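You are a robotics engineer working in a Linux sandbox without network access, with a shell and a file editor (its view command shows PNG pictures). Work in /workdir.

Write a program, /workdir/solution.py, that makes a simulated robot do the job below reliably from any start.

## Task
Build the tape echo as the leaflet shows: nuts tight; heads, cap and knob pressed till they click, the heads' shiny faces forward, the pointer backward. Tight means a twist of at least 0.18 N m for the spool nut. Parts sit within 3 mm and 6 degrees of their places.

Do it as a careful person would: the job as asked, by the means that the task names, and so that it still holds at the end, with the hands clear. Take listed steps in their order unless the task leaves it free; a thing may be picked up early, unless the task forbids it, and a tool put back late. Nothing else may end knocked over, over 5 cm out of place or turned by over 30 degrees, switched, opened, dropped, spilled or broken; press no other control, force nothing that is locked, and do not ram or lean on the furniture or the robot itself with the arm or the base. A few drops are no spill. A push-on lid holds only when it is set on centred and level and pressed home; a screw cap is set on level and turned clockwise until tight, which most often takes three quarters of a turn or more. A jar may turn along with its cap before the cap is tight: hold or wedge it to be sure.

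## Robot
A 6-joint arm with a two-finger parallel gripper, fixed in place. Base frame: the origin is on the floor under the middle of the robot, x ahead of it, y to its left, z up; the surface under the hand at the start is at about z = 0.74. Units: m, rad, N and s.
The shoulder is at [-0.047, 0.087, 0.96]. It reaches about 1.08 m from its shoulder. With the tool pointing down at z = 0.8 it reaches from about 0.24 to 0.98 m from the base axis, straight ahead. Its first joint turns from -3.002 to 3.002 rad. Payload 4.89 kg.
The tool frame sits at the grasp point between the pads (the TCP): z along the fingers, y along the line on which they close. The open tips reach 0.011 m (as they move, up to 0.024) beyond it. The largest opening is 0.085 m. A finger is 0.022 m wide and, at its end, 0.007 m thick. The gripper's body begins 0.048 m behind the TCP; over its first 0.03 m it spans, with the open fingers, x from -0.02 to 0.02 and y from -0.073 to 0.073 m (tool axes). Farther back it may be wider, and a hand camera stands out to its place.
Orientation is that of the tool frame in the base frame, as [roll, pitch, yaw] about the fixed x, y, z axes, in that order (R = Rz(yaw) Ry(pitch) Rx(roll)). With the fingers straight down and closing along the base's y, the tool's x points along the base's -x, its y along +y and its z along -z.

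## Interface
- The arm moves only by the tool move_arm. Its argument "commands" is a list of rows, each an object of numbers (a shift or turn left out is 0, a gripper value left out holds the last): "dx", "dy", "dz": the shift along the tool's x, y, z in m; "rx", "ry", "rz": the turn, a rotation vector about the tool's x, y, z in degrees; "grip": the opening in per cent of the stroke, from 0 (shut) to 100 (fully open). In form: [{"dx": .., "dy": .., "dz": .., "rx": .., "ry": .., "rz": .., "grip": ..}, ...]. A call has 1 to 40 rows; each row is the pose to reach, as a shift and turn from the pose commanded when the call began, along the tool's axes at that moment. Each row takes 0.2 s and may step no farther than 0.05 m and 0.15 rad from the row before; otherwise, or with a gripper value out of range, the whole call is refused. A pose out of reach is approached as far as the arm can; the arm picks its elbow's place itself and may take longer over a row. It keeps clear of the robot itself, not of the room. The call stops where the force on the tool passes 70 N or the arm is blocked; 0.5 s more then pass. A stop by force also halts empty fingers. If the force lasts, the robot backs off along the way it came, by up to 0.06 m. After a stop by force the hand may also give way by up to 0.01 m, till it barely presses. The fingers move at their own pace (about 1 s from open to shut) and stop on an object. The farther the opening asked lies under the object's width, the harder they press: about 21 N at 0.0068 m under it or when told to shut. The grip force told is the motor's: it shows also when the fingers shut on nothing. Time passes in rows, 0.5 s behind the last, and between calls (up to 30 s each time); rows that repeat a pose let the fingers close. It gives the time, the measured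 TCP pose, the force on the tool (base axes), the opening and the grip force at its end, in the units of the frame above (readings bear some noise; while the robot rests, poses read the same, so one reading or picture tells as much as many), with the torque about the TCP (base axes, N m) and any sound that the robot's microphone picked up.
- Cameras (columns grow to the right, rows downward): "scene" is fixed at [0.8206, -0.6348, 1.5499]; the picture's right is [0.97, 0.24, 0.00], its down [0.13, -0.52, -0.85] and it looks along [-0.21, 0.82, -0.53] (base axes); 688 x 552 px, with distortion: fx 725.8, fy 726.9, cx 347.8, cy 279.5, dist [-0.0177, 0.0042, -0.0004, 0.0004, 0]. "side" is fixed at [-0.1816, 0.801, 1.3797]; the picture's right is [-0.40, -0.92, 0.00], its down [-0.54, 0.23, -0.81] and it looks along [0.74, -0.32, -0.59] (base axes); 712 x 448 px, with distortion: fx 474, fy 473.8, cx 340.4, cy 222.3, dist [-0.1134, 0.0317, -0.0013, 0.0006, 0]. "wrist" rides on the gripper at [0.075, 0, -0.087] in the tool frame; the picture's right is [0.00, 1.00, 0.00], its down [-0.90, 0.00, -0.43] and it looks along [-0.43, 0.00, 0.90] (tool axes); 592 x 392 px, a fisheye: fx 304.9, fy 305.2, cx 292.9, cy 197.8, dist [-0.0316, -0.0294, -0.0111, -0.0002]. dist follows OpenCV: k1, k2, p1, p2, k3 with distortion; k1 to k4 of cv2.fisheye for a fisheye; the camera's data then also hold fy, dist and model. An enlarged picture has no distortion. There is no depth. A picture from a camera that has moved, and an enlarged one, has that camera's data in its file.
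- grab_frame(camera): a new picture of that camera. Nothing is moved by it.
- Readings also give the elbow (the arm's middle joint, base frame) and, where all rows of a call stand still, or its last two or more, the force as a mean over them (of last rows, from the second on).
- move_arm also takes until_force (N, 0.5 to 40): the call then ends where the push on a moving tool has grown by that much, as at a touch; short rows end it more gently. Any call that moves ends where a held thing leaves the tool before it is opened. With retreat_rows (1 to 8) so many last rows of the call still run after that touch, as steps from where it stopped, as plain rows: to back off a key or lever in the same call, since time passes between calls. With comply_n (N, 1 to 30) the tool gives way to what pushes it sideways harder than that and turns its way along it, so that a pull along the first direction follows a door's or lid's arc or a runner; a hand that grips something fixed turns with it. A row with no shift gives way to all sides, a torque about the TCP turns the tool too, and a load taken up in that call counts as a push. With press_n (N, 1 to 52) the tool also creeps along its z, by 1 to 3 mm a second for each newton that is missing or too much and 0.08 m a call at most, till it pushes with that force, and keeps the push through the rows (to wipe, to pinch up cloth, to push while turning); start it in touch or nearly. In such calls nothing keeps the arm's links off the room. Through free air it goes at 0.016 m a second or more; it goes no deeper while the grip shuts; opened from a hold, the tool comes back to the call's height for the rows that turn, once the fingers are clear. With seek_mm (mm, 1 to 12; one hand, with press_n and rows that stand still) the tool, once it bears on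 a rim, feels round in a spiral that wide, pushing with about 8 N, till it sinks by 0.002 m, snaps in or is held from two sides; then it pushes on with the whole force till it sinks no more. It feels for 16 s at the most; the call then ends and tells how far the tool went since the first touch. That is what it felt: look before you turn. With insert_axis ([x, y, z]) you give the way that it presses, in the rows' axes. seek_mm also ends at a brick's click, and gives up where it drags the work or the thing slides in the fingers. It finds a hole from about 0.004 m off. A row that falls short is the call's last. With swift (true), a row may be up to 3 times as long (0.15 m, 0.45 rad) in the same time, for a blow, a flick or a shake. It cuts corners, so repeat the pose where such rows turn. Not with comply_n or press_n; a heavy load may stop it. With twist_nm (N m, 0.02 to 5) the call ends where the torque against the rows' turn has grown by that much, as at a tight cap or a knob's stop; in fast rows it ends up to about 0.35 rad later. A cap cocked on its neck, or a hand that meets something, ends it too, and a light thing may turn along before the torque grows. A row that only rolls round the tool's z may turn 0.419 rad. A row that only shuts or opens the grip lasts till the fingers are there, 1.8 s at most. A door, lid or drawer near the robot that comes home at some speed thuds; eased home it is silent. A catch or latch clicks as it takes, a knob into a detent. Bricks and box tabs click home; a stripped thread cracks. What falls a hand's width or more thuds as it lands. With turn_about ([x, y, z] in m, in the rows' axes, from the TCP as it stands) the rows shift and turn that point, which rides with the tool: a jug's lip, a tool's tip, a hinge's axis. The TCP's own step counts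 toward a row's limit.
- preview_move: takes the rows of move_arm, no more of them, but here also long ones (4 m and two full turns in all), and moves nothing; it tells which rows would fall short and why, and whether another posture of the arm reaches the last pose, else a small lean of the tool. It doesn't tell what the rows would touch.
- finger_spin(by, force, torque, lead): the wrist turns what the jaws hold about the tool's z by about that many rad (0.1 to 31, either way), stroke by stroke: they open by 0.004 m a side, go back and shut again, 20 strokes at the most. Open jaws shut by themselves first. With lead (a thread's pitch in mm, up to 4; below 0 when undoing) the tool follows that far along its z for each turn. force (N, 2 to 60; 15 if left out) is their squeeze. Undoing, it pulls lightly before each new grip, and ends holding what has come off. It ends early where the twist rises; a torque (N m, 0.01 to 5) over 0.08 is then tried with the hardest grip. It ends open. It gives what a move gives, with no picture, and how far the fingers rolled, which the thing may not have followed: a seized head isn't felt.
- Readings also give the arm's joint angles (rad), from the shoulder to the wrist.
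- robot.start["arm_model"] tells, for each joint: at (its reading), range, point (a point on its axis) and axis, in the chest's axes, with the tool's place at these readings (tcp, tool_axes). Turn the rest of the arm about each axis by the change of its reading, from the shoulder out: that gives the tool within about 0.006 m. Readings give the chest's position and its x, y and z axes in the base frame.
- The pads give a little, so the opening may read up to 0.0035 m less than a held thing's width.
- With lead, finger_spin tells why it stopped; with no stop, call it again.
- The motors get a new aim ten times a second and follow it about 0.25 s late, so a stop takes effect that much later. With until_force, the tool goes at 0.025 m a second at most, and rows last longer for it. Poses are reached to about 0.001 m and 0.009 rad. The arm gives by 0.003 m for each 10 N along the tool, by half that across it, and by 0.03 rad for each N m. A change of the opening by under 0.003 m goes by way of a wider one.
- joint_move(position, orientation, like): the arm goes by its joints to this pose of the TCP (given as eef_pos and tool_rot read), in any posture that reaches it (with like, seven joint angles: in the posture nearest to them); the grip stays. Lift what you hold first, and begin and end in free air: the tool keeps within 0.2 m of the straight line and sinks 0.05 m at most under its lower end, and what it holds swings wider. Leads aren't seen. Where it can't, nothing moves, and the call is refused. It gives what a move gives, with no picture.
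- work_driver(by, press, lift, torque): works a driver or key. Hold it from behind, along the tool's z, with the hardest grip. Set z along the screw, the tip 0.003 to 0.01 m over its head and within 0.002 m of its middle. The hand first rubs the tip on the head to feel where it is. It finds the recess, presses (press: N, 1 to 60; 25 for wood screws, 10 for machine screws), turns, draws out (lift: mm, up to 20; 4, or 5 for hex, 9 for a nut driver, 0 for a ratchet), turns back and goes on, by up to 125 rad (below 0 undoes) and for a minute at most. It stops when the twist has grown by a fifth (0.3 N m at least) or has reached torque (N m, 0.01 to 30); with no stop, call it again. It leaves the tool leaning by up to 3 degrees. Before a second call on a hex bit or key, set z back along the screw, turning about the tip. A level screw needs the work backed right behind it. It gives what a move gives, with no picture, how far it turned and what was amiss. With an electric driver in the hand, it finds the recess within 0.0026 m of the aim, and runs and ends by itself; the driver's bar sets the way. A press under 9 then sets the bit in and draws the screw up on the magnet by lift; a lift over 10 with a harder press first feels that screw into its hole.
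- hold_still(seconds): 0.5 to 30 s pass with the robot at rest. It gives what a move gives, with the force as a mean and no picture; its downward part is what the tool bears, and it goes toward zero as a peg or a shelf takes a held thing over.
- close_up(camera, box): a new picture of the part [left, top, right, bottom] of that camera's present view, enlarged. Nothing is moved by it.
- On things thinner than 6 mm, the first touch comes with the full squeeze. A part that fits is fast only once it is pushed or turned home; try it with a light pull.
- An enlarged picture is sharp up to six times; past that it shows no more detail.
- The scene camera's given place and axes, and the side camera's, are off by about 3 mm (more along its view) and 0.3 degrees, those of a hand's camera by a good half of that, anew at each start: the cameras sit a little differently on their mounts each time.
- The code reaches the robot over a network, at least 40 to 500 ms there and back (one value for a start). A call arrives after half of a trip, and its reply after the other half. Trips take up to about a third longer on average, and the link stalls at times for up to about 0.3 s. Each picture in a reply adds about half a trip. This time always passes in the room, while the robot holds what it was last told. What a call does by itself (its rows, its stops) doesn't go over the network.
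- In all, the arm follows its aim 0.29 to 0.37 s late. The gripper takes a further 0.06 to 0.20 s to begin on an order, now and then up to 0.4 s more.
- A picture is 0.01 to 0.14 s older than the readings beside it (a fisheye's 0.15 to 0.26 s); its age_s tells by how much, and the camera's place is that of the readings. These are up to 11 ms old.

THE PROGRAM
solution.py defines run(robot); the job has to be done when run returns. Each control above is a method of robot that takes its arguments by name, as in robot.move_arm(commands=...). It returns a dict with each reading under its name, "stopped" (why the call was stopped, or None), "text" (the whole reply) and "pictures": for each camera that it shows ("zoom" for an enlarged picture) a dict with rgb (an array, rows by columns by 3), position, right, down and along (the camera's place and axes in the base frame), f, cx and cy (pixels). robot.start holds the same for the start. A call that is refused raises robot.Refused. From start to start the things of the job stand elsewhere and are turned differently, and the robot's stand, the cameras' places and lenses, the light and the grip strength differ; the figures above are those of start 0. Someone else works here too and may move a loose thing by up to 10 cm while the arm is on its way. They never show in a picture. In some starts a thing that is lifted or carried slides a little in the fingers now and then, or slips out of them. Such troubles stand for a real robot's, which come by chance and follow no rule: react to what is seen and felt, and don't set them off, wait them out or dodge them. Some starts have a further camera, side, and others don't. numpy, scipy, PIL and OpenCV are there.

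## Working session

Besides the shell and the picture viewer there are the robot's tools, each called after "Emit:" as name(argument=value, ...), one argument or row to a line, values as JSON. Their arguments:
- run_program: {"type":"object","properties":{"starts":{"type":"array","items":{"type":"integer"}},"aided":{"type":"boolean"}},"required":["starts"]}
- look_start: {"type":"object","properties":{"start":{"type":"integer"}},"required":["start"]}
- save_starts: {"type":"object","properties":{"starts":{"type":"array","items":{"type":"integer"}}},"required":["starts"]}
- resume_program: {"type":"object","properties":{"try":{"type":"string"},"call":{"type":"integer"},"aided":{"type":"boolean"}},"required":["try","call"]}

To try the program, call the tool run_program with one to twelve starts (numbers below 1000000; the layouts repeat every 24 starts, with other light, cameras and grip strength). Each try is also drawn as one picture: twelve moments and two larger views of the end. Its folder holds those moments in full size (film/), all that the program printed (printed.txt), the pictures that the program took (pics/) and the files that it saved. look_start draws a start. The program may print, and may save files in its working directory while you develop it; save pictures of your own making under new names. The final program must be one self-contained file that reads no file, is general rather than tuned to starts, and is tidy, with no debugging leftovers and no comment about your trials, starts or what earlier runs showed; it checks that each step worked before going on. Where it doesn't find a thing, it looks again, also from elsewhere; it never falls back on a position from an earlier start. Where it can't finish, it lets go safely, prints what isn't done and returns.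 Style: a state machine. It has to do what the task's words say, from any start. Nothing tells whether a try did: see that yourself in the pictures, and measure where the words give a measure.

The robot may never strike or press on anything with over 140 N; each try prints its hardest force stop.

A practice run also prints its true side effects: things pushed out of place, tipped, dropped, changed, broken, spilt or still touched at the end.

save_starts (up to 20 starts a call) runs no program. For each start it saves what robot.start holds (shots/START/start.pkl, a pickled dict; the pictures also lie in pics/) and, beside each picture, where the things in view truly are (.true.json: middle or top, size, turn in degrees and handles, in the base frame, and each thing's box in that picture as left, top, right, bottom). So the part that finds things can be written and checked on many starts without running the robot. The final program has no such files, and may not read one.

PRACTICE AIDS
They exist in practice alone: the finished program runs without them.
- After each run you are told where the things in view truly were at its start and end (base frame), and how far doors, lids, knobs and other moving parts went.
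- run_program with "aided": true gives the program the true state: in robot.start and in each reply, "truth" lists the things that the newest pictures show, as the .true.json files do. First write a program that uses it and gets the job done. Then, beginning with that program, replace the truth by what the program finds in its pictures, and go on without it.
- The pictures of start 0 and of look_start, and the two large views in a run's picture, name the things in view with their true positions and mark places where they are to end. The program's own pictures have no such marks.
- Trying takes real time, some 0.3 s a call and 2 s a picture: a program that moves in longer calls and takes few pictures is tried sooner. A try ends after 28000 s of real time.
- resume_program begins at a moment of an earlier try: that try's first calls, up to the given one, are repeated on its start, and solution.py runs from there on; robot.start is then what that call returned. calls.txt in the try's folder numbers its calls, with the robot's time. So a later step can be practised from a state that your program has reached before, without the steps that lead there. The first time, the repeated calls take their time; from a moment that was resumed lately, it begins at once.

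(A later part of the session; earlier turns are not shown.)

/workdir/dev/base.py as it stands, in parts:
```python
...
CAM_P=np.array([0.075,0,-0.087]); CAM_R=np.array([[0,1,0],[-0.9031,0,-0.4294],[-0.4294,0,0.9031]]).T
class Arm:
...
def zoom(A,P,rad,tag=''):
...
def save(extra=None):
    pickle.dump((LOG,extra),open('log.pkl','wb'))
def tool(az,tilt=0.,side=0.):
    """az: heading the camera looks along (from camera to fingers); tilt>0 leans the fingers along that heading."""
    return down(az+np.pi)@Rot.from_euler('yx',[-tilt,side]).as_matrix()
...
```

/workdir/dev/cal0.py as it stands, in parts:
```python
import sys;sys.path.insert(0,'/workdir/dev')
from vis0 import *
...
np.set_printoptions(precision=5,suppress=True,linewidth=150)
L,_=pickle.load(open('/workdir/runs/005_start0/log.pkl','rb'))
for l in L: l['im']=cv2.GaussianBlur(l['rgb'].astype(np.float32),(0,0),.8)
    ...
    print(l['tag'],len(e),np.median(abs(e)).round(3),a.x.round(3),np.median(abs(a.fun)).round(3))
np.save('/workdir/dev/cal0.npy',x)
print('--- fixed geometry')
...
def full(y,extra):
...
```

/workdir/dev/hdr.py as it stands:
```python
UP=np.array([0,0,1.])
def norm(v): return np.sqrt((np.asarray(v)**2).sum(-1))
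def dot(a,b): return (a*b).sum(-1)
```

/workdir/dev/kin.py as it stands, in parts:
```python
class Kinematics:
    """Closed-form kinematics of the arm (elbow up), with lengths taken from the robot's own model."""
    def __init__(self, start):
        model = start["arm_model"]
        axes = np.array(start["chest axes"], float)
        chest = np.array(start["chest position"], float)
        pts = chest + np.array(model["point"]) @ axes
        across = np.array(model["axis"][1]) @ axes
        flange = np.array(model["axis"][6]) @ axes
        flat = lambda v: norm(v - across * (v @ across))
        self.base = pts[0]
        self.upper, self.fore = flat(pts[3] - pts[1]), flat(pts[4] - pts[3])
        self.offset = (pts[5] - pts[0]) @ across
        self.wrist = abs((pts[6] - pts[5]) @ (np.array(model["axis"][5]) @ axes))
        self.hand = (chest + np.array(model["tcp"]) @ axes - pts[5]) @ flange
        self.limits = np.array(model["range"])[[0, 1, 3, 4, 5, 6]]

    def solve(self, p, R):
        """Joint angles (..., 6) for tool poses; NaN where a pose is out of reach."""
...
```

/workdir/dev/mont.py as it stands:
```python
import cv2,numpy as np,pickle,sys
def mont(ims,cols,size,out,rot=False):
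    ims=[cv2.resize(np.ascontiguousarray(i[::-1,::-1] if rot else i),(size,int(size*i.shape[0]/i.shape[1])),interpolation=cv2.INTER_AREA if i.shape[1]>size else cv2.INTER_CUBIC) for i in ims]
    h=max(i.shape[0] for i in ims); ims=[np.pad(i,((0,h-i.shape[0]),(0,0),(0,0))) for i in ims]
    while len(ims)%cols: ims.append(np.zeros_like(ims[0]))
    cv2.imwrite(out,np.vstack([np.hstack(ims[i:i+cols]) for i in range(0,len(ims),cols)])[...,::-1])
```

```bash
mkdir -p /workdir/src; cd /workdir; cat > src/00_head.py <<'E'
"""Builds the tape echo as its leaflet shows.

Everything is found with the cameras by fitting measured shapes to the edges in the pictures. A state
machine then takes each part through look, pick, (set upright,) place, fit and check.
Lengths are in metres, except in the shape tables, which are in millimetres.
"""
import itertools

import cv2
import numpy as np
from numpy.lib.stride_tricks import sliding_window_view
from scipy import ndimage
from scipy.spatial.transform import Rotation

MM = 0.001
DEG = np.pi / 180
UP = np.array([0.0, 0.0, 1.0])


# ---------------------------------------------------------------- geometry

def dot(a, b):
    return (a * b).sum(-1)


def norm(v):
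    return np.sqrt(dot(np.asarray(v), np.asarray(v)))


def unit(v):
    return v / np.maximum(norm(v), 1e-12)[..., None]


def turn(vector):
    """Rotation matrix of a rotation vector (or of many)."""
    return Rotation.from_rotvec(vector).as_matrix()


def turn_of(matrix):
    return Rotation.from_matrix(matrix).as_rotvec()


def spin(angle):
    return turn(np.asarray(angle, float)[..., None] * UP)


def swing(a, b):
    """The shortest rotation that takes direction a to direction b."""
    axis = np.cross(a, b) + [1e-12, 0, 0]
    return turn(unit(axis) * np.arctan2(norm(axis), dot(a, b))[..., None])


def wrap(angle):
    return (angle + np.pi) % (2 * np.pi) - np.pi


def heading(v):
    return np.arctan2(v[..., 1], v[..., 0])


class Pose:
    """A rigid placement: position p and rotation matrix R."""

    def __init__(self, p=(0, 0, 0), R=None):
        self.p = np.array(p, float)
        self.R = np.eye(3) if R is None else np.array(R, float)

    def __matmul__(self, other):
        return Pose(self.p + self.R @ other.p, self.R @ other.R)

    def __call__(self, points):
        return self.p + np.asarray(points, float) @ self.R.T

    def local(self, points):
        return (np.asarray(points, float) - self.p) @ self.R

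    def inverse(self):
        return Pose(-self.p @ self.R, self.R.T)

    def moved(self, shift):
        return Pose(self.p + shift, self.R)

    def tilt(self):
        return np.arccos(np.clip(self.R[2, 2], -1, 1))
E
cat > dev/lib.py <<'E'
import glob,pickle,sys,time,json
def load(g,upto='99'):
    for f in sorted(glob.glob('/workdir/src/*.py')):
        if f.split('/')[-1][:2]<=upto: exec(compile(open(f).read(),f,'exec'),g)
    g['np'].set_printoptions(precision=4,suppress=True,linewidth=170)
E
cat > src/10_shapes.py <<'E'


# ---------------------------------------------------------------- shapes

class Shape:
    """A body made of upright cylinders and boxes, with further lines drawn on it (all in mm).

    cylinders: (radius, bottom, top[, x, y]); boxes: (lowest corner, highest corner);
    rings: (radius, height[, x, y]); lines: open or closed chains of points.
    """

    def __init__(self, cylinders=(), boxes=(), rings=(), lines=(), step=1.5, edged=True):
        self.cylinders = np.array([(*c, 0, 0)[:5] for c in cylinders], float).reshape(-1, 5) * MM
        self.boxes = np.array(boxes, float).reshape(-1, 2, 3) * MM
        self.step = step * MM
        circles = [np.array((*r, 0, 0)[:4]) * MM for r in rings]
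        segments = [np.array(pair, float) * MM for line in lines for pair in zip(line, line[1:])]
        if edged:
            circles += [(r, z, x, y) for r, z0, z1, x, y in self.cylinders for z in (z0, z1)]
            for box in self.boxes:
                corners = np.array(list(itertools.product(*box.T)))
                segments += [corners[[i, i | k]] for i in range(8) for k in (1, 2, 4) if not i & k]
        points, tangents = [np.zeros((0, 3))], [np.zeros((0, 3))]
        for r, z, x, y in circles:
            a = np.linspace(0, 2 * np.pi, max(12, int(2 * np.pi * r / self.step)), endpoint=False)
            points.append(np.c_[x + r * np.cos(a), y + r * np.sin(a), 0 * a + z])
            tangents.append(np.c_[-np.sin(a), np.cos(a), 0 * a])
        for a, b in segments:
            t = self._shares(norm(b - a))
            points.append(a + t[:, None] * (b - a))
            tangents.append(np.tile(unit(b - a), (len(t), 1)))
        self.points, self.tangents = np.vstack(points), np.vstack(tangents)
        flanks = [(r, z0 + t * (z1 - z0), x, y, s) for r, z0, z1, x, y in self.cylinders if edged
                  for t in self._shares(z1 - z0) for s in (-1, 1)]
        self.flanks = np.array(flanks).reshape(-1, 5)
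        self.radius = norm(self.points).max() if len(self.points) else 0.0

    def _shares(self, length):
        n = max(1, int(round(length / self.step)))
        return (np.arange(n) + 0.5) / n

    def blocks(self, points, eye, slack=0.15 * MM):
        """Tells which points the body hides from the eye (both in the body's frame)."""
        way = eye - points + 1e-12
        hidden = np.zeros(way.shape[:-1], bool)
        for r, z0, z1, x, y in self.cylinders:
            flat, run = points[..., :2] - (x, y), way[..., :2]
            a, b = dot(run, run), dot(flat, run)
            square = b * b - a * (dot(flat, flat) - (r - slack) ** 2)
            root = np.sqrt(np.maximum(square, 0))
            t0, t1 = (z0 + slack - points[..., 2]) / way[..., 2], (z1 - slack - points[..., 2]) / way[..., 2]
            enter = np.maximum(np.maximum((-b - root) / a, np.minimum(t0, t1)), 0)
            hidden |= (square > 0) & (enter < np.minimum(np.minimum((root - b) / a, np.maximum(t0, t1)), 1))
        for low, high in self.boxes:
            t0, t1 = (low + slack - points) / way, (high - slack - points) / way
            hidden |= np.maximum(np.minimum(t0, t1).max(-1), 0) < np.minimum(np.maximum(t0, t1).min(-1), 1)
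        return hidden

    def outline(self, eye):
        """Edge points, their directions and their visibility from eyes (..., 3) in the body's frame."""
        eye = eye[..., None, :]
        r, z, x, y, side = self.flanks.T
        away = eye[..., :2] - np.c_[x, y]
        a = heading(away) + side * np.arccos(np.minimum(r / norm(away), 1))
        flank = np.stack([x + r * np.cos(a), y + r * np.sin(a), 0 * a + z], -1)
        points = np.concatenate([np.broadcast_to(self.points, eye.shape[:-2] + self.points.shape), flank], -2)
        tangents = np.vstack([self.tangents, np.tile(UP, (len(r), 1))])
        end_on = np.abs(dot(unit(eye - points), tangents)) > 0.95
        return points, tangents, ~self.blocks(points, eye) & ~end_on

    def distance(self, points):
        """Signed distance of points (in the body's frame) from the body."""
        best = np.full(points.shape[:-1], np.inf)
        gaps = [np.abs(points - (low + high) / 2) - (high - low) / 2 for low, high in self.boxes]
        gaps += [np.stack([norm(points[..., :2] - (x, y)) - r,
                           np.abs(points[..., 2] - (z0 + z1) / 2) - (z1 - z0) / 2], -1)
                 for r, z0, z1, x, y in self.cylinders]
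        for gap in gaps:
            best = np.minimum(best, norm(np.maximum(gap, 0)) + np.minimum(gap.max(-1), 0))
        return best
E
cat > src/20_vision.py <<'E'


# ---------------------------------------------------------------- pictures and fitting

class View:
    """An enlarged (distortion-free) picture with its camera; `mount` corrects the camera's given place."""

    def __init__(self, picture, mount):
        axes = np.array([picture["right"], picture["down"], picture["along"]], float).T
        self.given = Pose(picture["position"], Rotation.from_matrix(axes).as_matrix())
        self.camera = self.given @ mount
        self.f = float(picture["f"])
        self.centre = np.array([picture["cx"], picture["cy"]]) - 0.5
        self.rgb = cv2.GaussianBlur(np.asarray(picture["rgb"], np.float32), (0, 0), 0.9)
        self.tone = np.log(self.rgb + 20)
        self.size = np.array(self.rgb.shape[1::-1])
        self.screens = []

    def project(self, points):
        q = self.camera.local(points)
        return self.centre + self.f * q[..., :2] / np.maximum(q[..., 2:], 1e-3)

    def rays(self, pixels):
        q = (pixels - self.centre) / self.f
        return unit(np.concatenate([q, np.ones_like(q[..., :1])], -1)) @ self.camera.R.T

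    def on_level(self, pixels, z):
        rays = self.rays(pixels)
        return self.camera.p + rays * (z - self.camera.p[2]) / np.minimum(rays[..., 2:], -1e-3)

    def scale(self, point):
        """Pixels for a metre at a point."""
        return self.f / max(self.camera.local(point)[2], 0.01)

    def shows(self, points, margin=3):
        """Tells which points lie in the picture with none of the known bodies in front of them."""
        pixels = self.project(points)
        clear = ((pixels > margin) & (pixels < self.size - 1 - margin)).all(-1)
        for shape, pose in self.screens:
            clear &= ~shape.blocks(pose.local(points), pose.local(self.camera.p))
        return clear

    def sample(self, image, pixels):
        flat = pixels.reshape(-1, pixels.shape[-2], 2).astype(np.float32)
        values = cv2.remap(image, flat, None, cv2.INTER_LINEAR, borderMode=cv2.BORDER_REPLICATE)
        return values.reshape(pixels.shape[:-1] + image.shape[2:])

    def colours(self, points):
        return self.sample(self.rgb, self.project(points))

    def edges(self, shape, pose, reach):
        """Looks for the shape's edges within `reach` of where the pose puts them.

        Gives the edge points, the normals of the planes through the eye and the edges found, the
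        points' distances from these planes and a trust in each from 0 to 1.
        """
        points, tangents, seen = shape.outline(pose.local(self.camera.p))
        points, tangents = pose(points[seen]), tangents[seen] @ pose.R.T
        seen = self.shows(points)
        points, tangents = points[seen], tangents[seen]
        if not len(points):
            return points, points, np.zeros(0), np.zeros(0)
        pixels = self.project(points)
        along = unit(self.project(points + 1e-4 * tangents) - pixels)
        across = along[:, ::-1] * (-1, 1)
        span = max(1.5, reach * self.scale(points.mean(0)))
        stride = max(0.5, min(1.0, span / 12))
        lag = int(round(1.25 / stride))
        steps = stride * np.arange(-int(span / stride) - lag - 1, int(span / stride) + lag + 2)
        line = pixels[:, None] + across[:, None] * steps[:, None]
        wide = np.clip(0.25 * shape.step * self.scale(points.mean(0)), 1, 3)
        strips = np.array([self.sample(self.tone, line + k * wide * along[:, None]) for k in (-1, 0, 1)])
        jumps = strips[:, :, 2 * lag:] - strips[:, :, :-2 * lag]
        jump = np.maximum(norm(jumps.mean(0)) - 0.5 * norm(jumps[0] - jumps[2]), 0)
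        before, here, after = jump[:, :-2], jump[:, 1:-1], jump[:, 2:]
        steps = steps[lag + 1:-lag - 1]
        trust = here ** 2 / (here ** 2 + 0.07 ** 2) * ((here >= before) & (here > after))
        merit = trust * here ** 0.25 * np.exp(-0.8 * (steps / span) ** 2)
        k = np.arange(len(points)), merit.argmax(1)
        fine = 0.5 * (before[k] - after[k]) / np.minimum(before[k] - 2 * here[k] + after[k], -1e-6)
        found = pixels + across * (steps[k[1]] + stride * np.clip(fine, -1, 1))[:, None]
        normals = unit(np.cross(self.rays(found), self.rays(found + along)))
        return points, normals, dot(normals, points - self.camera.p), trust[k]


def fit(shape, pose, views, reaches, stiff=np.zeros(6), frame=np.eye(3)):
    """Moves the pose until the shape's edges lie on those in the views.

    `stiff` holds the pose near its start: three shifts and three turns along the axes of `frame`,
    each as a number of edge points that pull it back.
    """
    start, lever = pose, shape.radius
    for reach in reaches:
        points, normals, misses, trust = map(np.concatenate, zip(*(v.edges(shape, pose, reach) for v in views)))
        if len(points) < 8:
            break
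        slopes = np.c_[normals @ frame, np.cross(points - pose.p, normals) @ frame / lever]
        drift = np.r_[(pose.p - start.p) @ frame, turn_of(pose.R @ start.R.T) @ frame * lever]
        step = np.zeros(6)
        for width in (0.7, 0.45, 0.3):
            weights = trust / (1 + ((misses + slopes @ step) / (width * reach)) ** 2) ** 2
            normal = slopes.T * weights @ slopes + np.diag(stiff + 0.05)
            step = -np.linalg.solve(normal, slopes.T @ (weights * misses) + stiff * drift)
        pose = Pose(pose.p + frame @ step[:3], turn(frame @ step[3:] / lever) @ pose.R)
    return pose


def support(shape, pose, views, slack=0.3 * MM):
    """The share of the shape's visible edges that the views show, from 0 to 1."""
    _, _, misses, trust = map(np.concatenate, zip(*(v.edges(shape, pose, 1.5 * slack) for v in views)))
    return float((trust * np.exp(-0.5 * (misses / slack) ** 2)).sum() / (len(trust) + 10))
E
cat > dev/draw.py <<'E'
def overlay(v,items,gain=1.0,scale=1):
    im=np.clip(255*(v.rgb/255)**(1/gain),0,255).astype(np.uint8)
    im=cv2.resize(im,None,fx=scale,fy=scale,interpolation=cv2.INTER_CUBIC)
    for shape,pose in items:
        P,T,s=shape.outline(pose.local(v.camera.p)); P=pose(P[s]); P=P[v.shows(P)]
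        for u in (v.project(P)+.5)*scale-.5: cv2.circle(im,(int(u[0]*16),int(u[1]*16)),20,(255,0,255),-1,cv2.LINE_AA,4)
    return im
E
cat > dev/meas.py <<'E'
import sys;sys.path.insert(0,'/workdir/dev')
from lib import *; load(globals()); exec(open('/workdir/dev/draw.py').read())
from mont import mont
from scipy.optimize import least_squares
x=np.load('/workdir/dev/cal0.npy'); mount=Pose(x[:3],turn(x[3:6])); deck=Pose(x[6:9],spin(x[9]))
L=pickle.load(open('/workdir/runs/005_start0/log.pkl','rb'))[0]
V=[View(l,mount) for l in L]
def pfit(make,par,pose,views,reaches,free=(0,1)):
    """fits shape parameters and chosen pose freedoms"""
    par=np.array(par,float)
    for reach in reaches:
        sh=make(*par); A=[];b=[];w=[]
        for v in views:
            P,N,m,t=v.edges(sh,pose,reach)
            if not len(P): continue
            eye=pose.local(v.camera.p); P0,_,s=sh.outline(eye); s=np.where(s)[0]; s=s[v.shows(pose(P0[s]))]
            cols=[]
            for i in range(len(par)):
                p2=par.copy(); p2[i]+=1e-6; P1=make(*p2).outline(eye)[0]
                cols.append(dot(N,(P1[s]-P0[s])@pose.R.T)/1e-9 if len(P1)==len(P0) else 0*m)
            J=np.c_[N,np.cross(P-pose.p,N)/.01]
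            A.append(np.c_[np.array(cols).T.reshape(len(m),-1),J[:,list(free)]]); b.append(m); w.append(t)
        A=np.vstack(A);b=np.concatenate(b);w=np.concatenate(w); st=np.zeros(A.shape[1])
        for k in (.7,.45,.3):
            ww=w/(1+((b+A@st)/(k*reach))**2)**2
            st=-np.linalg.solve(A.T*ww@A+.05*np.eye(len(st)),A.T@(ww*b))
        par+=st[:len(par)]*1000; d=np.zeros(6); d[list(free)]=st[len(par):]
        pose=Pose(pose.p+d[:3],turn(d[3:]/.01)@pose.R)
    return par,pose
RS=np.array([1.5,1.2,1,.8,.6,.5,.4,.3,.3])*MM
if __name__=='__main__':
    items=[]
    def go(name,make,par,xy):
        ps=deck@Pose([xy[0]*MM,xy[1]*MM,0]); vs=[v for v,l in zip(V,L) if l['tag']!='deck' and v.shows(ps.p[None],20)[0]]
        if len(vs)<5: vs+=[v for v,l in zip(V,L) if l['tag']=='deck']
        par,ps=pfit(make,par,ps,vs,RS); print(name,(deck.local(ps.p)*1000).round(2),par.round(2),round(support(make(*par),ps,vs),2),len(vs)); items.append((make(*par),ps))
    post=lambda r,h,R,H,rt,ht:Shape([(r,H,h),(R,0,H)],rings=[(rt,ht)],step=1.01)
    for n,xy in dict(g1=(-100,-64),g2=(-112,-11),g3=(112,-11),cap=(66,-22),pinch=(66,-47)).items(): go(n,post,[3,25,5.5,3,1.3,27],xy)
    pin=lambda r,h,rt,ht:Shape([(r,0,h)],rings=[(rt,ht)],step=.71)
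    for n,xy in dict(c1=(-71,-50),c2=(35,-50)).items(): go(n,pin,[3,10,1.3,12],xy)
    for xx in (-48,-18,12):
        for yy in (-55,-45): go('pin',pin,[1.7,6,.7,7],(xx,yy))
    sp=lambda R,H,r1,h1,r2,h2,rt,ht:Shape([(R,1,H),(r1,H,h1),(r2,h1,h2)],rings=[(rt,ht)],step=1.01)
    for xx in(-78,78): go('spindle',sp,[18,5,4,17,3,30,1.8,32],(xx,46))
    go('knob',lambda r,h,rt,ht:Shape([(r,3,h)],rings=[(rt,ht)],step=.71),[3,10,1.3,12],(0,50))
    mont([overlay(v,items) for v,l in zip(V,L) if l['tag']=='post'][1::2],4,420,'/workdir/pics/a.png',1)
E
python3 dev/meas.py
```

```text
g1 [-98.77 -63.72   0.  ] [ 2.87 26.56  5.66  2.78  0.   26.96] 0.4 8
g2 [-112.17  -12.04    0.  ] [ 2.84 23.93  5.64  3.61  0.74 27.73] 0.53 9
g3 [111.96 -11.77   0.  ] [ 2.91 23.59  5.62  3.34  1.04 27.85] 0.59 10
cap [ 65.95 -21.8    0.  ] [ 2.9  23.65  5.64  3.59  1.86 25.81] 0.55 9
pinch [ 65.94 -46.83   0.  ] [ 2.92 24.15  5.75  4.07  1.02 29.05] 0.54 9
c1 [-71.05 -50.     0.  ] [ 2.97  9.93  1.18 13.15] 0.63 9
c2 [ 34.94 -49.91   0.  ] [ 2.98  9.86  1.2  12.87] 0.59 8
pin [-48.07 -54.99   0.  ] [1.84 4.63 0.67 8.15] 0.72 9
pin [-48.06 -44.95   0.  ] [1.81 4.44 0.67 7.9 ] 0.71 9
pin [-18.03 -54.95   0.  ] [1.76 6.13 0.65 8.26] 0.72 11
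pin [-18.06 -44.95   0.  ] [1.71 6.47 0.65 8.3 ] 0.68 11
pin [ 12.   -54.91   0.  ] [1.8  4.77 0.71 8.28] 0.7 9
pin [ 12.01 -44.8    0.  ] [1.8  5.45 0.71 7.58] 0.68 9
spindle [-78.2   46.16   0.  ] [17.36  4.62  4.2  18.65  3.15 29.71  1.82 31.62] 0.56 9
spindle [77.96 46.25  0.  ] [17.42  4.4   4.28 18.47  3.33 29.61  1.88 31.61] 0.54 10
knob [ 0.02 50.21  0.  ] [ 3.28  9.79  1.09 11.5 ] 0.27 9
```

View /workdir/pics/a.png

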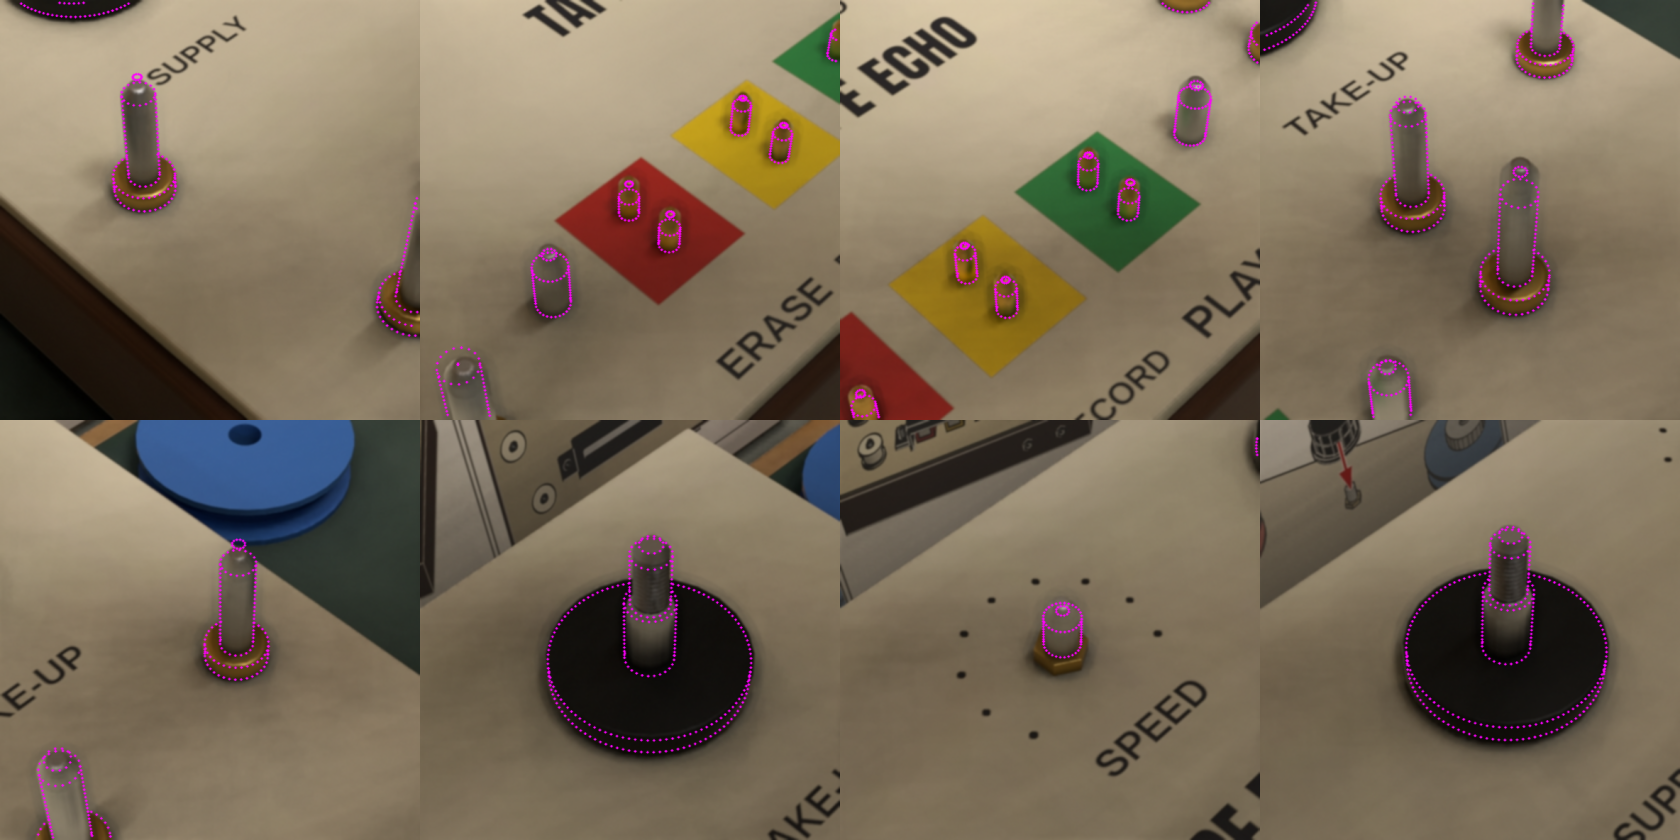

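```bash
cd /workdir; cat > dev/meas2.py <<'E'
exec(open('/workdir/dev/meas.py').read().split("if __name__")[0])
post=lambda r,h,R,H,rt,ht:Shape([(r,H,h),(R,0,H)],rings=[(rt,ht)],step=1.01)
for n,xy,h in [('g1',(-98,-64),26),('g2',(-112,-12),26),('g3',(112,-12),26),('cap',(66,-22),27),('pinch',(66,-47),31)]:
    ps=deck@Pose([xy[0]*MM,xy[1]*MM,0]); vs=[v for v,l in zip(V,L) if v.shows(ps.p[None],20)[0]]
    par,ps=pfit(post,[3,h-3,5.5,3.5,1.2,h],ps,vs,RS); print(n,(deck.local(ps.p)*1000).round(2),par.round(2))
L=pickle.load(open('/workdir/runs/006_start0/log.pkl','rb'))[0]
V=[View(l,mount) for l in L]
M={
'guide roller':(lambda R,r,a,b,H,h:Shape([(R,0,a),(r,a,b),(R,b,H)],rings=[(h,H)],step=1.01),[10.5,8,2.5,14.5,17,3.3],.0085),
'capstan sleeve':(lambda R,H,h:Shape([(R,0,H)],rings=[(h,H)],step=1.01),[7.5,18,3.3],.009),
'pinch roller':(lambda R,H,h,k:Shape([(R,0,H)],rings=[(h,H),(k,H)],step=1.01),[14.5,16,3.3,6.5],.008),
'empty spool':(lambda R,a,b,H,h:Shape([(R,0,a),(12,a,b),(R,b,H)],rings=[(h,H)],step=1.51),[27.5,2,11,13,4.3],.0065),
'spool nut':(lambda R,a,H,h:Shape([(R,a,H)],rings=[(h,H)],step=1.01),[12.5,2,12,3.3],.006),
'roller cap':(lambda R,H:Shape([(R,0,H)],step=1.01),[8.5,11],.007),
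'speed knob':(lambda R,a,r,H:Shape([(R,0,a),(r,a,H)],step=1.01),[13.5,2,12,17.5],.009),
'play head':(lambda w,f,b,H,g:Shape(boxes=[((-w,f,0),(w,b,g)),((-w,f,g),(w,b,H))],step=1.01),[8.8,-10,10.8,20.8,7],.0105),
}
M['record head']=M['play head']
ims=[]
for i in range(0,len(L),3):
    t=L[i]['truth']
    if t['name'] not in M: continue
    make,par,h=M[t['name']]; vs=V[i:i+3]
    if t['name']=='capstan sleeve': vs=vs[1:]
    c=np.array(t['centre']); z=0.74 if t['foot_top_z'][0]<.745 else .752
    ps=Pose([c[0],c[1]-.0005,z-.0003],spin(t['yaw']*DEG))
    ps=fit(make(*par),ps,vs,np.array([2.5,2,1.5,1])*MM,np.array([0,0,1e3,1e3,1e3,0]))
    par,ps=pfit(make,par,ps,vs,RS[1:],(0,1,5))
    print(t['name'],par.round(2),ps.p,c,t['yaw'],round(heading(ps.R[:,0])/DEG,1),round(support(make(*par),ps,vs),2))
    if t['name'] in('play head','record head'): pickle.dump((ps.p,ps.R,i),open('/workdir/dev/'+t['name'][:4]+'.pkl','wb'))
    ims.append(overlay(vs[0] if t['name'] not in('roller cap','speed knob') else vs[1],[(make(*par),ps)],1.5))
mont(ims,4,400,'/workdir/pics/a.png',1)
E
python3 dev/meas2.py
cat dev/base.py dev/hdr.py dev/kin.py > solution.py; cat >> solution.py <<'E'
def run(robot):
    A=Arm(robot); rad=np.radians; K=Kinematics(robot.start)
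    A.go([0.45,0.35,1.05],tool(rad(35)),hold=2)
    T=robot.grab_frame(camera='scene')['truth']
    for t in T:
        if t['tilt']<60 and 'cover' not in t['name']: continue
        P=np.array(t['centre']); sz=max(t['size'])*0.65+0.004
        az0=np.degrees(np.arctan2(P[1],P[0])); n=0
        for daz,tilt,dist in [(-80,25,.2),(-30,25,.2),(30,25,.2),(80,25,.2),(0,0,.22),(140,20,.21),(-140,20,.21)]:
            R=tool(rad(az0+daz),rad(tilt)); Rc=R@CAM_R; p=P-dist*Rc[:,2]-R@CAM_P
            q=K.solve(p,R); y=(p[0]+p[1])/2**.5; ye=((p+R@CAM_P)[:2].sum())/2**.5; yw=((p-.24*R[:,2])[:2].sum())/2**.5
            if not q[2]>0.15 or max(y,ye,yw)>0.86 or abs(q[5])>2.9: continue
            A.go(A.p+[0,0,0.03]-0.06*unit([A.p[0],A.p[1],0]))
            A.go(p+[0,0,.03]-0.06*unit([p[0],p[1],0]),tool(rad(az0)))
            A.go(p+[0,0,.03]-0.06*unit([p[0],p[1],0]),R)
            r=A.go(p,R,hold=2)
            zoom(A,P,sz,t['name'])['truth']=t
            print(t['name'],daz,r['stopped'],(np.array(r['eef_pos'])-A.p).round(4))
            A.go(A.p+[0,0,0.03]-0.06*unit([A.p[0],A.p[1],0]),tool(rad(az0)))
        A.go([0.45,0.35,1.0],tool(rad(35)))
    save(T)
E
```

```text
g1 [-98.02 -64.04   0.  ] [ 2.81 24.2   5.8   4.15  1.47 26.19]
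g2 [-112.18  -12.04    0.  ] [ 2.84 23.94  5.64  3.63  1.75 25.58]
g3 [111.97 -11.77   0.  ] [ 2.9  23.57  5.63  3.32  1.79 25.21]
cap [ 65.95 -21.8    0.  ] [ 2.91 23.65  5.64  3.6   1.85 25.83]
pinch [ 65.93 -46.81   0.  ] [ 2.93 28.95  5.75  3.97  1.48 30.65]
play head [  8.9  -10.48  11.34  20.33  10.11] [0.4986 0.8234 0.7397] [0.499 0.824 0.75 ] -133.0 -132.7 0.62
spool nut [12.93  2.89 12.03  3.32] [0.5355 0.7854 0.7397] [0.535 0.786 0.746] -25.0 -26.1 0.68
record head [  8.96 -10.52  11.07  19.9    9.61] [0.5047 0.7301 0.7517] [0.504 0.73  0.762] 126.0 125.9 0.78
spool nut [13.    3.06 12.11  3.3 ] [0.5283 0.2838 0.7397] [0.528 0.284 0.746] -64.0 -64.8 0.86
empty spool [29.04  1.77 12.8  12.8   4.29] [0.7816 0.4131 0.7517] [0.781 0.414 0.758] -45.0 -39.0 0.88
pinch roller [15.42 16.05  3.41  7.04] [0.7326 0.3376 0.7517] [0.733 0.338 0.76 ] -165.0 -163.9 0.83
guide roller [11.01  8.99  2.79 13.84 16.82  3.42] [0.6636 0.2118 0.7397] [0.663 0.212 0.748] -50.0 -49.5 0.81
guide roller [11.03  9.    2.88 13.89 16.88  3.43] [0.8163 0.3474 0.7517] [0.816 0.348 0.76 ] -138.0 -137.8 0.85
guide roller [11.06  9.05  2.65 13.73 16.61  3.43] [0.8984 0.3544 0.7517] [0.898 0.355 0.76 ] 162.0 164.3 0.85
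roller cap [ 8.9  11.58] [0.8367 0.2646 0.7517] [0.837 0.265 0.759] 133.0 133.3 0.65
speed knob [13.98  2.78 11.79 17.31] [0.8786 0.2923 0.7517] [0.878 0.293 0.761] 48.0 50.4 0.79
capstan sleeve [ 7.91 17.9   3.43] [0.8092 0.1719 0.7397] [0.809 0.173 0.749] -30.0 -30.8 0.64
```

View /workdir/pics/a.png

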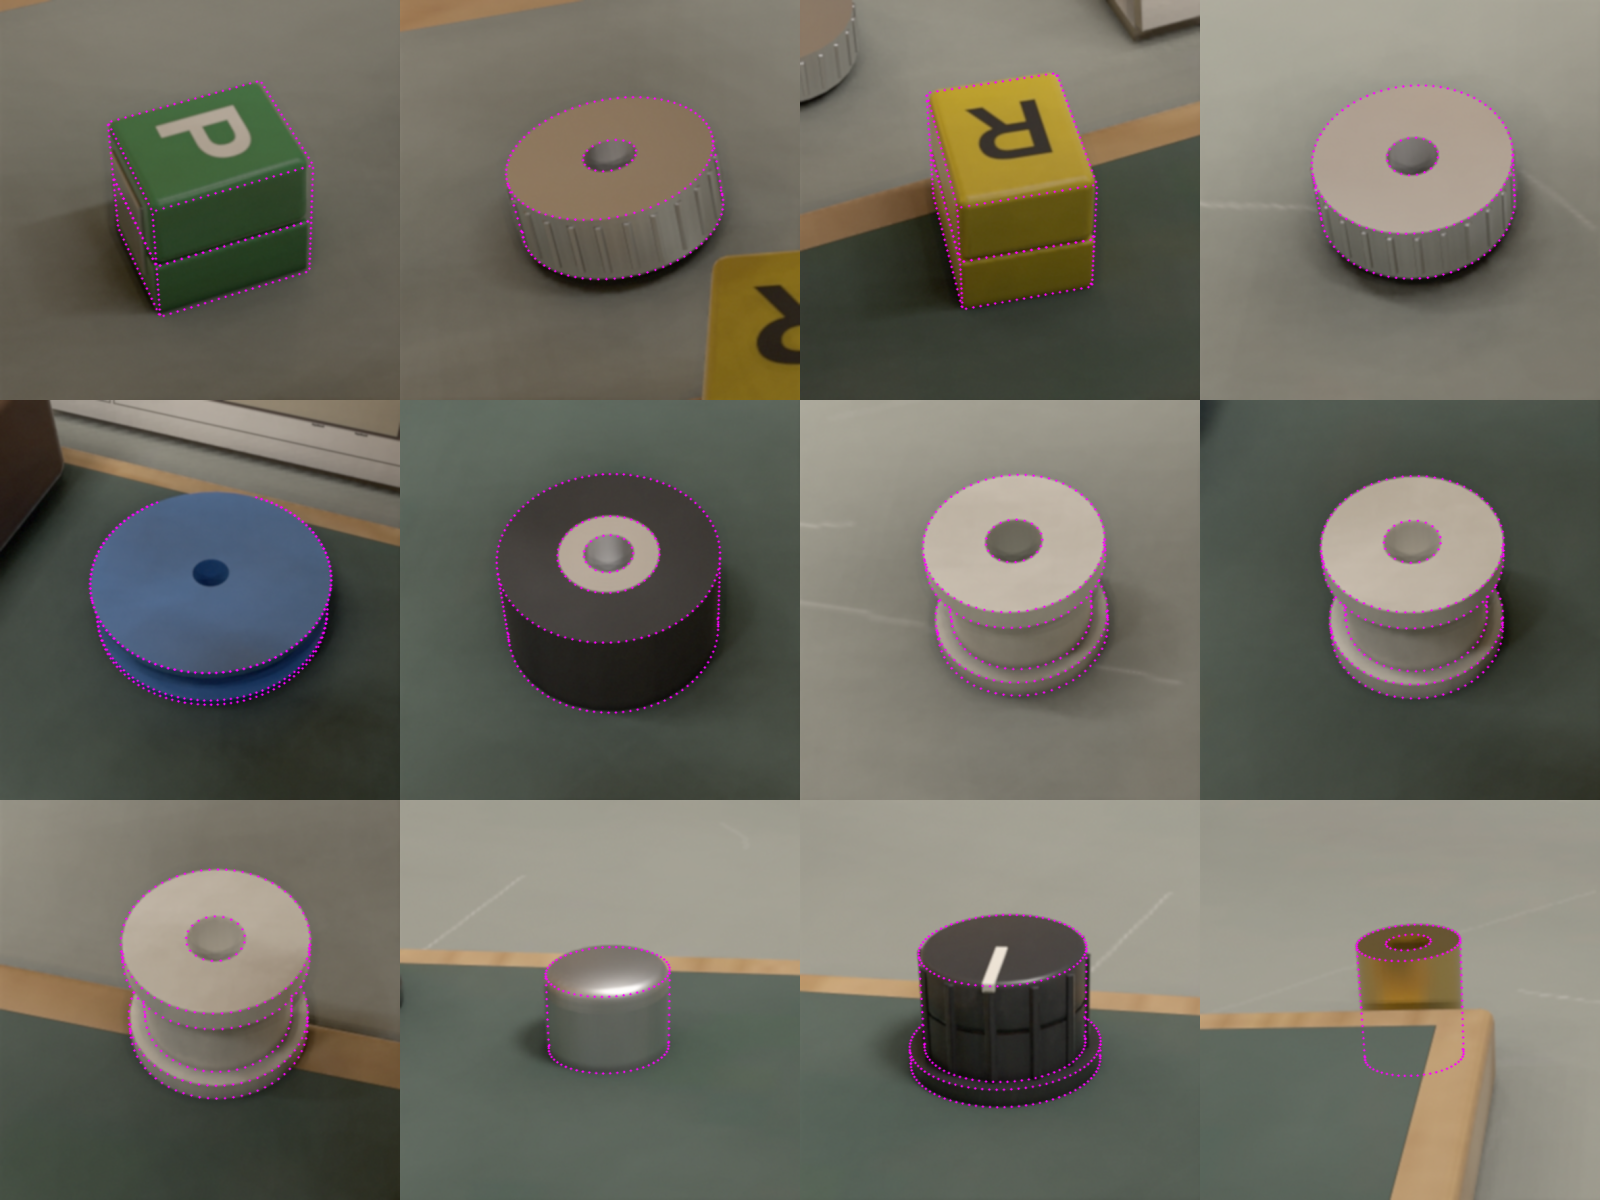

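Emit:
run_program(
  starts=[1,2,9,15,17],
  aided=true,
)

```text
start 1: the program ran to its end; ended at 141 s after 70 calls; force stops 0; side effects: none; picture: runs/010_start1/film.png
truly, at the start (base frame, m): head cover middle [0.375, 0.728, 0.766], turned -45.0 degrees; guide roller middle [0.845, 0.442, 0.748], turned -145.0 degrees; guide roller middle [0.897, 0.424, 0.748], turned 57.0 degrees; guide roller middle [0.583, 0.354, 0.748], turned 178.0 degrees; capstan sleeve middle [0.524, 0.409, 0.749], turned 32.0 degrees; pinch roller middle [0.784, 0.344, 0.76], turned 4.0 degrees; full spool middle [0.464, 0.809, 0.755], turned 25.0 degrees; empty spool middle [0.655, 0.195, 0.746], turned -85.0 degrees; erase head middle [0.248, 0.739, 0.762], turned -40.0 degrees; record head middle [0.394, 0.853, 0.762], turned 101.0 degrees; play head middle [0.449, 0.428, 0.75], turned -44.0 degrees; roller cap middle [0.877, 0.268, 0.749], turned 31.0 degrees; spool nut middle [0.368, 0.799, 0.758], turned -34.0 degrees; spool nut middle [0.789, 0.433, 0.758], turned 21.0 degrees; speed knob middle [0.857, 0.382, 0.761], turned 87.0 degrees; tape echo deck middle [0.569, 0.541, 0.793], turned -45.0 degrees
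truly, at the end (base frame, m): head cover middle [0.375, 0.728, 0.766], turned -45.0 degrees; guide roller middle [0.845, 0.442, 0.748], turned -145.0 degrees; guide roller middle [0.897, 0.424, 0.748], turned 57.0 degrees; guide roller middle [0.583, 0.354, 0.748], turned 178.0 degrees; capstan sleeve middle [0.524, 0.409, 0.749], turned 32.0 degrees; pinch roller middle [0.784, 0.344, 0.76], turned 4.0 degrees; full spool middle [0.464, 0.809, 0.755], turned 25.0 degrees; empty spool middle [0.655, 0.195, 0.746], turned -85.0 degrees; erase head middle [0.248, 0.739, 0.762], turned -40.0 degrees; record head middle [0.394, 0.853, 0.762], turned 101.0 degrees; play head middle [0.449, 0.428, 0.75], turned -44.0 degrees; roller cap middle [0.877, 0.268, 0.749], turned 31.0 degrees; spool nut middle [0.368, 0.799, 0.758], turned -34.0 degrees; spool nut middle [0.789, 0.433, 0.758], turned 21.0 degrees; speed knob middle [0.857, 0.382, 0.761], turned 87.0 degrees; tape echo deck middle [0.569, 0.541, 0.793], turned -45.0 degrees
head cover -80 None [0.0006 0.0001 0.    ]
head cover -30 None [ 0.001   0.0006 -0.0005]
head cover 30 None [ 0.0001  0.0003 -0.0004]
head cover 80 None [-0.0005  0.0003 -0.0004]
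head cover 0 None [ 0.0008 -0.0002 -0.0005]
head cover -140 None [ 0.0001  0.0002 -0.0004]
roller cap -80 None [ 0.0002 -0.0004 -0.0003]
roller cap -30 None [ 0.0006 -0.0003  0.0006]
roller cap 30 None [ 0.0007 -0.0004  0.0001]
roller cap 80 None [-0.0006 -0.      0.0008]
roller cap 0 None [ 0.0002 -0.0004  0.0001]

start 2: the program ran to its end; ended at 146 s after 65 calls; force stops 0; side effects: none; picture: runs/010_start2/film.png
truly, at the start (base frame, m): head cover middle [0.503, 0.779, 0.761], turned 81.0 degrees; guide roller middle [0.958, 0.317, 0.748], turned -58.0 degrees; guide roller middle [0.851, 0.134, 0.748], turned 4.0 degrees; guide roller middle [0.85, 0.188, 0.76], turned -40.0 degrees; capstan sleeve middle [0.72, 0.212, 0.748], turned -47.0 degrees; pinch roller middle [0.942, 0.195, 0.748], turned 56.0 degrees; full spool middle [0.548, 0.647, 0.758], turned -45.0 degrees; empty spool middle [0.823, 0.3, 0.758], turned -44.0 degrees; erase head middle [0.387, 0.654, 0.762], turned -143.0 degrees; record head middle [0.561, 0.363, 0.75], turned 93.0 degrees; play head middle [0.52, 0.588, 0.762], turned 99.0 degrees; roller cap middle [0.53, 0.407, 0.747], turned -16.0 degrees; spool nut middle [0.268, 0.487, 0.746], turned 23.0 degrees; spool nut middle [0.743, 0.141, 0.746], turned 82.0 degrees; speed knob middle [0.973, 0.25, 0.753], turned -145.0 degrees
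truly, at the end (base frame, m): head cover middle [0.503, 0.779, 0.761], turned 81.0 degrees; guide roller middle [0.958, 0.317, 0.748], turned -58.0 degrees; guide roller middle [0.851, 0.134, 0.748], turned 4.0 degrees; guide roller middle [0.85, 0.188, 0.76], turned -40.0 degrees; capstan sleeve middle [0.72, 0.212, 0.748], turned -47.0 degrees; pinch roller middle [0.942, 0.195, 0.748], turned 56.0 degrees; full spool middle [0.548, 0.647, 0.758], turned -45.0 degrees; empty spool middle [0.823, 0.3, 0.758], turned -44.0 degrees; erase head middle [0.387, 0.654, 0.762], turned -143.0 degrees; record head middle [0.561, 0.363, 0.75], turned 93.0 degrees; play head middle [0.52, 0.588, 0.762], turned 99.0 degrees; roller cap middle [0.53, 0.407, 0.747], turned -16.0 degrees; spool nut middle [0.268, 0.487, 0.746], turned 23.0 degrees; spool nut middle [0.743, 0.141, 0.746], turned 82.0 degrees; speed knob middle [0.973, 0.25, 0.753], turned -145.0 degrees; tape echo deck middle [0.64, 0.47, 0.793], turned -45.0 degrees
head cover -30 None [ 0.0001  0.0002 -0.0002]
capstan sleeve -80 None [ 0.0001 -0.0003  0.    ]
capstan sleeve -30 None [-0.0006  0.001  -0.0012]
capstan sleeve 30 None [ 0.0007  0.0003 -0.0002]
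capstan sleeve 80 None [-0.0005  0.0018 -0.0006]
capstan sleeve 0 None [ 0.0019  0.0004 -0.0004]
capstan sleeve 140 None [ 0.0015  0.0017 -0.0007]
capstan sleeve -140 None [ 0.0011  0.0007 -0.0005]
speed knob -30 None [-0.0003 -0.0005 -0.0006]
speed knob 30 None [-0.0004  0.0013 -0.0006]

start 9: the program ran to its end; ended at 165 s after 88 calls; force stops 0; side effects: none; picture: runs/010_start9/film.png
truly, at the start (base frame, m): head cover middle [0.481, 0.552, 0.766], turned -45.0 degrees; guide roller middle [0.958, 0.297, 0.748], turned -170.0 degrees; guide roller middle [0.689, 0.162, 0.75], turned -74.0 degrees; guide roller middle [0.785, 0.197, 0.76], turned -78.0 degrees; capstan sleeve middle [0.976, 0.208, 0.761], turned 10.0 degrees; pinch roller middle [0.851, 0.162, 0.76], turned -3.0 degrees; full spool middle [0.583, 0.541, 0.758], turned -45.0 degrees; empty spool middle [0.883, 0.226, 0.758], turned -58.0 degrees; erase head middle [0.629, 0.21, 0.75], turned -176.0 degrees; record head middle [0.396, 0.51, 0.762], turned -89.0 degrees; play head middle [0.346, 0.522, 0.75], turned -160.0 degrees; roller cap middle [0.753, 0.09, 0.747], turned -170.0 degrees; spool nut middle [0.504, 0.616, 0.758], turned 56.0 degrees; spool nut middle [0.95, 0.073, 0.746], turned 43.0 degrees; speed knob middle [0.908, 0.029, 0.749], turned 39.0 degrees
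truly, at the end (base frame, m): head cover middle [0.481, 0.552, 0.766], turned -45.0 degrees; guide roller middle [0.958, 0.297, 0.748], turned -170.0 degrees; guide roller middle [0.689, 0.162, 0.75], turned -74.0 degrees; guide roller middle [0.785, 0.197, 0.76], turned -78.0 degrees; capstan sleeve middle [0.976, 0.208, 0.761], turned 10.0 degrees; pinch roller middle [0.851, 0.162, 0.76], turned -3.0 degrees; full spool middle [0.583, 0.541, 0.758], turned -45.0 degrees; empty spool middle [0.883, 0.226, 0.758], turned -58.0 degrees; erase head middle [0.629, 0.21, 0.75], turned -176.0 degrees; record head middle [0.396, 0.51, 0.762], turned -89.0 degrees; play head middle [0.346, 0.522, 0.75], turned -160.0 degrees; roller cap middle [0.753, 0.09, 0.747], turned -170.0 degrees; spool nut middle [0.504, 0.616, 0.758], turned 56.0 degrees; spool nut middle [0.95, 0.073, 0.746], turned 43.0 degrees; speed knob middle [0.908, 0.029, 0.749], turned 39.0 degrees; tape echo deck middle [0.675, 0.364, 0.793], turned -45.0 degrees
head cover -80 None [-0.0003  0.0007 -0.0006]
head cover -30 None [ 0.0005 -0.0013  0.0006]
head cover 30 None [-0.0008 -0.001  -0.0019]
head cover 80 None [ 0.0008  0.0011 -0.0011]
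head cover 0 None [-0.0008  0.0003 -0.001 ]
head cover 140 None [ 0.0011 -0.0025 -0.0002]
head cover -140 None [ 0.0004 -0.0021  0.001 ]
guide roller -80 None [ 0.0021 -0.0001  0.0004]
guide roller -30 None [-0.0005 -0.0011 -0.001 ]
guide roller 30 None [0.0002 0.0011 0.0009]
guide roller 80 None [ 0.0003 -0.0001 -0.0011]
guide roller 0 None [ 0.0001 -0.0005  0.0012]
guide roller 140 None [ 0.0001 -0.0011 -0.0001]
guide roller -140 None [-0.0008  0.0001  0.    ]

start 15: the program ran to its end; ended at 136 s after 76 calls; force stops 0; side effects: none; picture: runs/010_start15/film.png
truly, at the start (base frame, m): head cover middle [0.31, 0.653, 0.761], turned 4.0 degrees; guide roller middle [0.93, 0.173, 0.748], turned -8.0 degrees; guide roller middle [0.537, 0.397, 0.748], turned 18.0 degrees; guide roller middle [0.595, 0.339, 0.748], turned 152.0 degrees; capstan sleeve middle [0.727, 0.266, 0.761], turned 29.0 degrees; pinch roller middle [0.95, 0.339, 0.748], turned 90.0 degrees; full spool middle [0.548, 0.647, 0.758], turned -45.0 degrees; empty spool middle [0.813, 0.288, 0.758], turned 71.0 degrees; erase head middle [0.567, 0.304, 0.75], turned -132.0 degrees; record head middle [0.491, 0.75, 0.762], turned 31.0 degrees; play head middle [0.358, 0.742, 0.751], turned -130.0 degrees; roller cap middle [0.938, 0.274, 0.759], turned -110.0 degrees; spool nut middle [0.514, 0.8, 0.746], turned -75.0 degrees; spool nut middle [0.864, 0.185, 0.758], turned -119.0 degrees; speed knob middle [0.661, 0.244, 0.749], turned 109.0 degrees; tape echo deck middle [0.64, 0.47, 0.793], turned -45.0 degrees
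truly, at the end (base frame, m): head cover middle [0.31, 0.653, 0.761], turned 4.0 degrees; guide roller middle [0.93, 0.173, 0.748], turned -8.0 degrees; guide roller middle [0.537, 0.397, 0.748], turned 18.0 degrees; guide roller middle [0.595, 0.339, 0.748], turned 152.0 degrees; capstan sleeve middle [0.727, 0.266, 0.761], turned 29.0 degrees; pinch roller middle [0.95, 0.339, 0.748], turned 90.0 degrees; full spool middle [0.548, 0.647, 0.758], turned -45.0 degrees; empty spool middle [0.813, 0.288, 0.758], turned 71.0 degrees; erase head middle [0.567, 0.304, 0.75], turned -132.0 degrees; record head middle [0.491, 0.75, 0.762], turned 31.0 degrees; play head middle [0.358, 0.742, 0.751], turned -130.0 degrees; roller cap middle [0.938, 0.274, 0.759], turned -110.0 degrees; spool nut middle [0.514, 0.8, 0.746], turned -75.0 degrees; spool nut middle [0.864, 0.185, 0.758], turned -119.0 degrees; speed knob middle [0.661, 0.244, 0.749], turned 109.0 degrees; tape echo deck middle [0.64, 0.47, 0.793], turned -45.0 degrees
head cover -80 None [ 0.0002 -0.0009  0.0007]
head cover -30 None [-0.0006 -0.0004  0.    ]
head cover 30 None [-0.0001 -0.0012 -0.0005]
head cover 80 None [ 0.     0.002 -0.001]
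head cover 0 None [-0.0019  0.0005  0.002 ]
head cover 140 None [-0.0017  0.0004 -0.0016]
head cover -140 None [-0.0019  0.0003 -0.0019]
play head -80 None [-0.0015 -0.0015 -0.0013]
play head -30 None [-0.0002 -0.0017 -0.0012]
play head 30 None [-0.0018 -0.0002  0.0008]
play head 80 None [-0.0014  0.0008 -0.0021]
play head 0 None [-0.0017 -0.0004 -0.0003]

start 17: the program ran to its end; ended at 139 s after 76 calls; force stops 0; side effects: none; picture: runs/010_start17/film.png
truly, at the start (base frame, m): head cover middle [0.421, 0.673, 0.761], turned 148.0 degrees; guide roller middle [0.979, 0.247, 0.76], turned 131.0 degrees; guide roller middle [0.84, 0.078, 0.748], turned -140.0 degrees; guide roller middle [0.869, 0.309, 0.76], turned 162.0 degrees; capstan sleeve middle [0.961, 0.121, 0.749], turned 40.0 degrees; pinch roller middle [0.986, 0.319, 0.748], turned -112.0 degrees; full spool middle [0.535, 0.774, 0.746], turned 126.0 degrees; empty spool middle [0.691, 0.185, 0.746], turned 72.0 degrees; erase head middle [0.484, 0.718, 0.762], turned -165.0 degrees; record head middle [0.35, 0.662, 0.749], turned -156.0 degrees; play head middle [0.532, 0.651, 0.762], turned 54.0 degrees; roller cap middle [0.933, 0.258, 0.759], turned -5.0 degrees; spool nut middle [0.375, 0.588, 0.758], turned 168.0 degrees; spool nut middle [0.895, 0.112, 0.746], turned -29.0 degrees; speed knob middle [0.764, 0.122, 0.749], turned -156.0 degrees
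truly, at the end (base frame, m): head cover middle [0.343, 0.739, 0.754], turned 144.0 degrees; guide roller middle [0.979, 0.247, 0.76], turned 131.0 degrees; guide roller middle [0.84, 0.078, 0.748], turned -140.0 degrees; guide roller middle [0.869, 0.309, 0.76], turned 162.0 degrees; capstan sleeve middle [0.961, 0.121, 0.749], turned 40.0 degrees; pinch roller middle [0.986, 0.319, 0.748], turned -112.0 degrees; full spool middle [0.535, 0.774, 0.746], turned 126.0 degrees; empty spool middle [0.691, 0.185, 0.746], turned 72.0 degrees; erase head middle [0.484, 0.718, 0.762], turned -165.0 degrees; record head middle [0.35, 0.662, 0.749], turned -156.0 degrees; play head middle [0.532, 0.651, 0.762], turned 54.0 degrees; roller cap middle [0.933, 0.258, 0.759], turned -5.0 degrees; spool nut middle [0.375, 0.588, 0.758], turned 168.0 degrees; spool nut middle [0.895, 0.112, 0.746], turned -29.0 degrees; speed knob middle [0.764, 0.122, 0.749], turned -156.0 degrees; tape echo deck middle [0.675, 0.435, 0.793], turned -45.0 degrees
truly, parts that move: iron heat dial turns from 0 (shut) to 270 (open) degrees: 0 at the start, 0 to 0 on the way, 0 at the end
head cover -80 None [ 0.002  -0.001   0.0007]
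head cover -30 None [-0.0014 -0.001   0.0003]
head cover 30 None [-0.0004 -0.0006  0.0018]
head cover 80 None [ 0.0002 -0.0015 -0.001 ]
head cover 0 None [ 0.0002 -0.0007  0.0015]
record head -80 None [-0.0005  0.      0.0026]
record head -30 None [-0.0003  0.0008  0.0001]
record head 30 None [0.0008 0.0002 0.0017]
record head 80 None [ 0.0004 -0.0003 -0.0012]
record head 0 None [0.0013 0.     0.    ]
record head 140 None [ 0.0003 -0.0005  0.0006]
record head -140 None [-0.0002 -0.0003 -0.0001]
```

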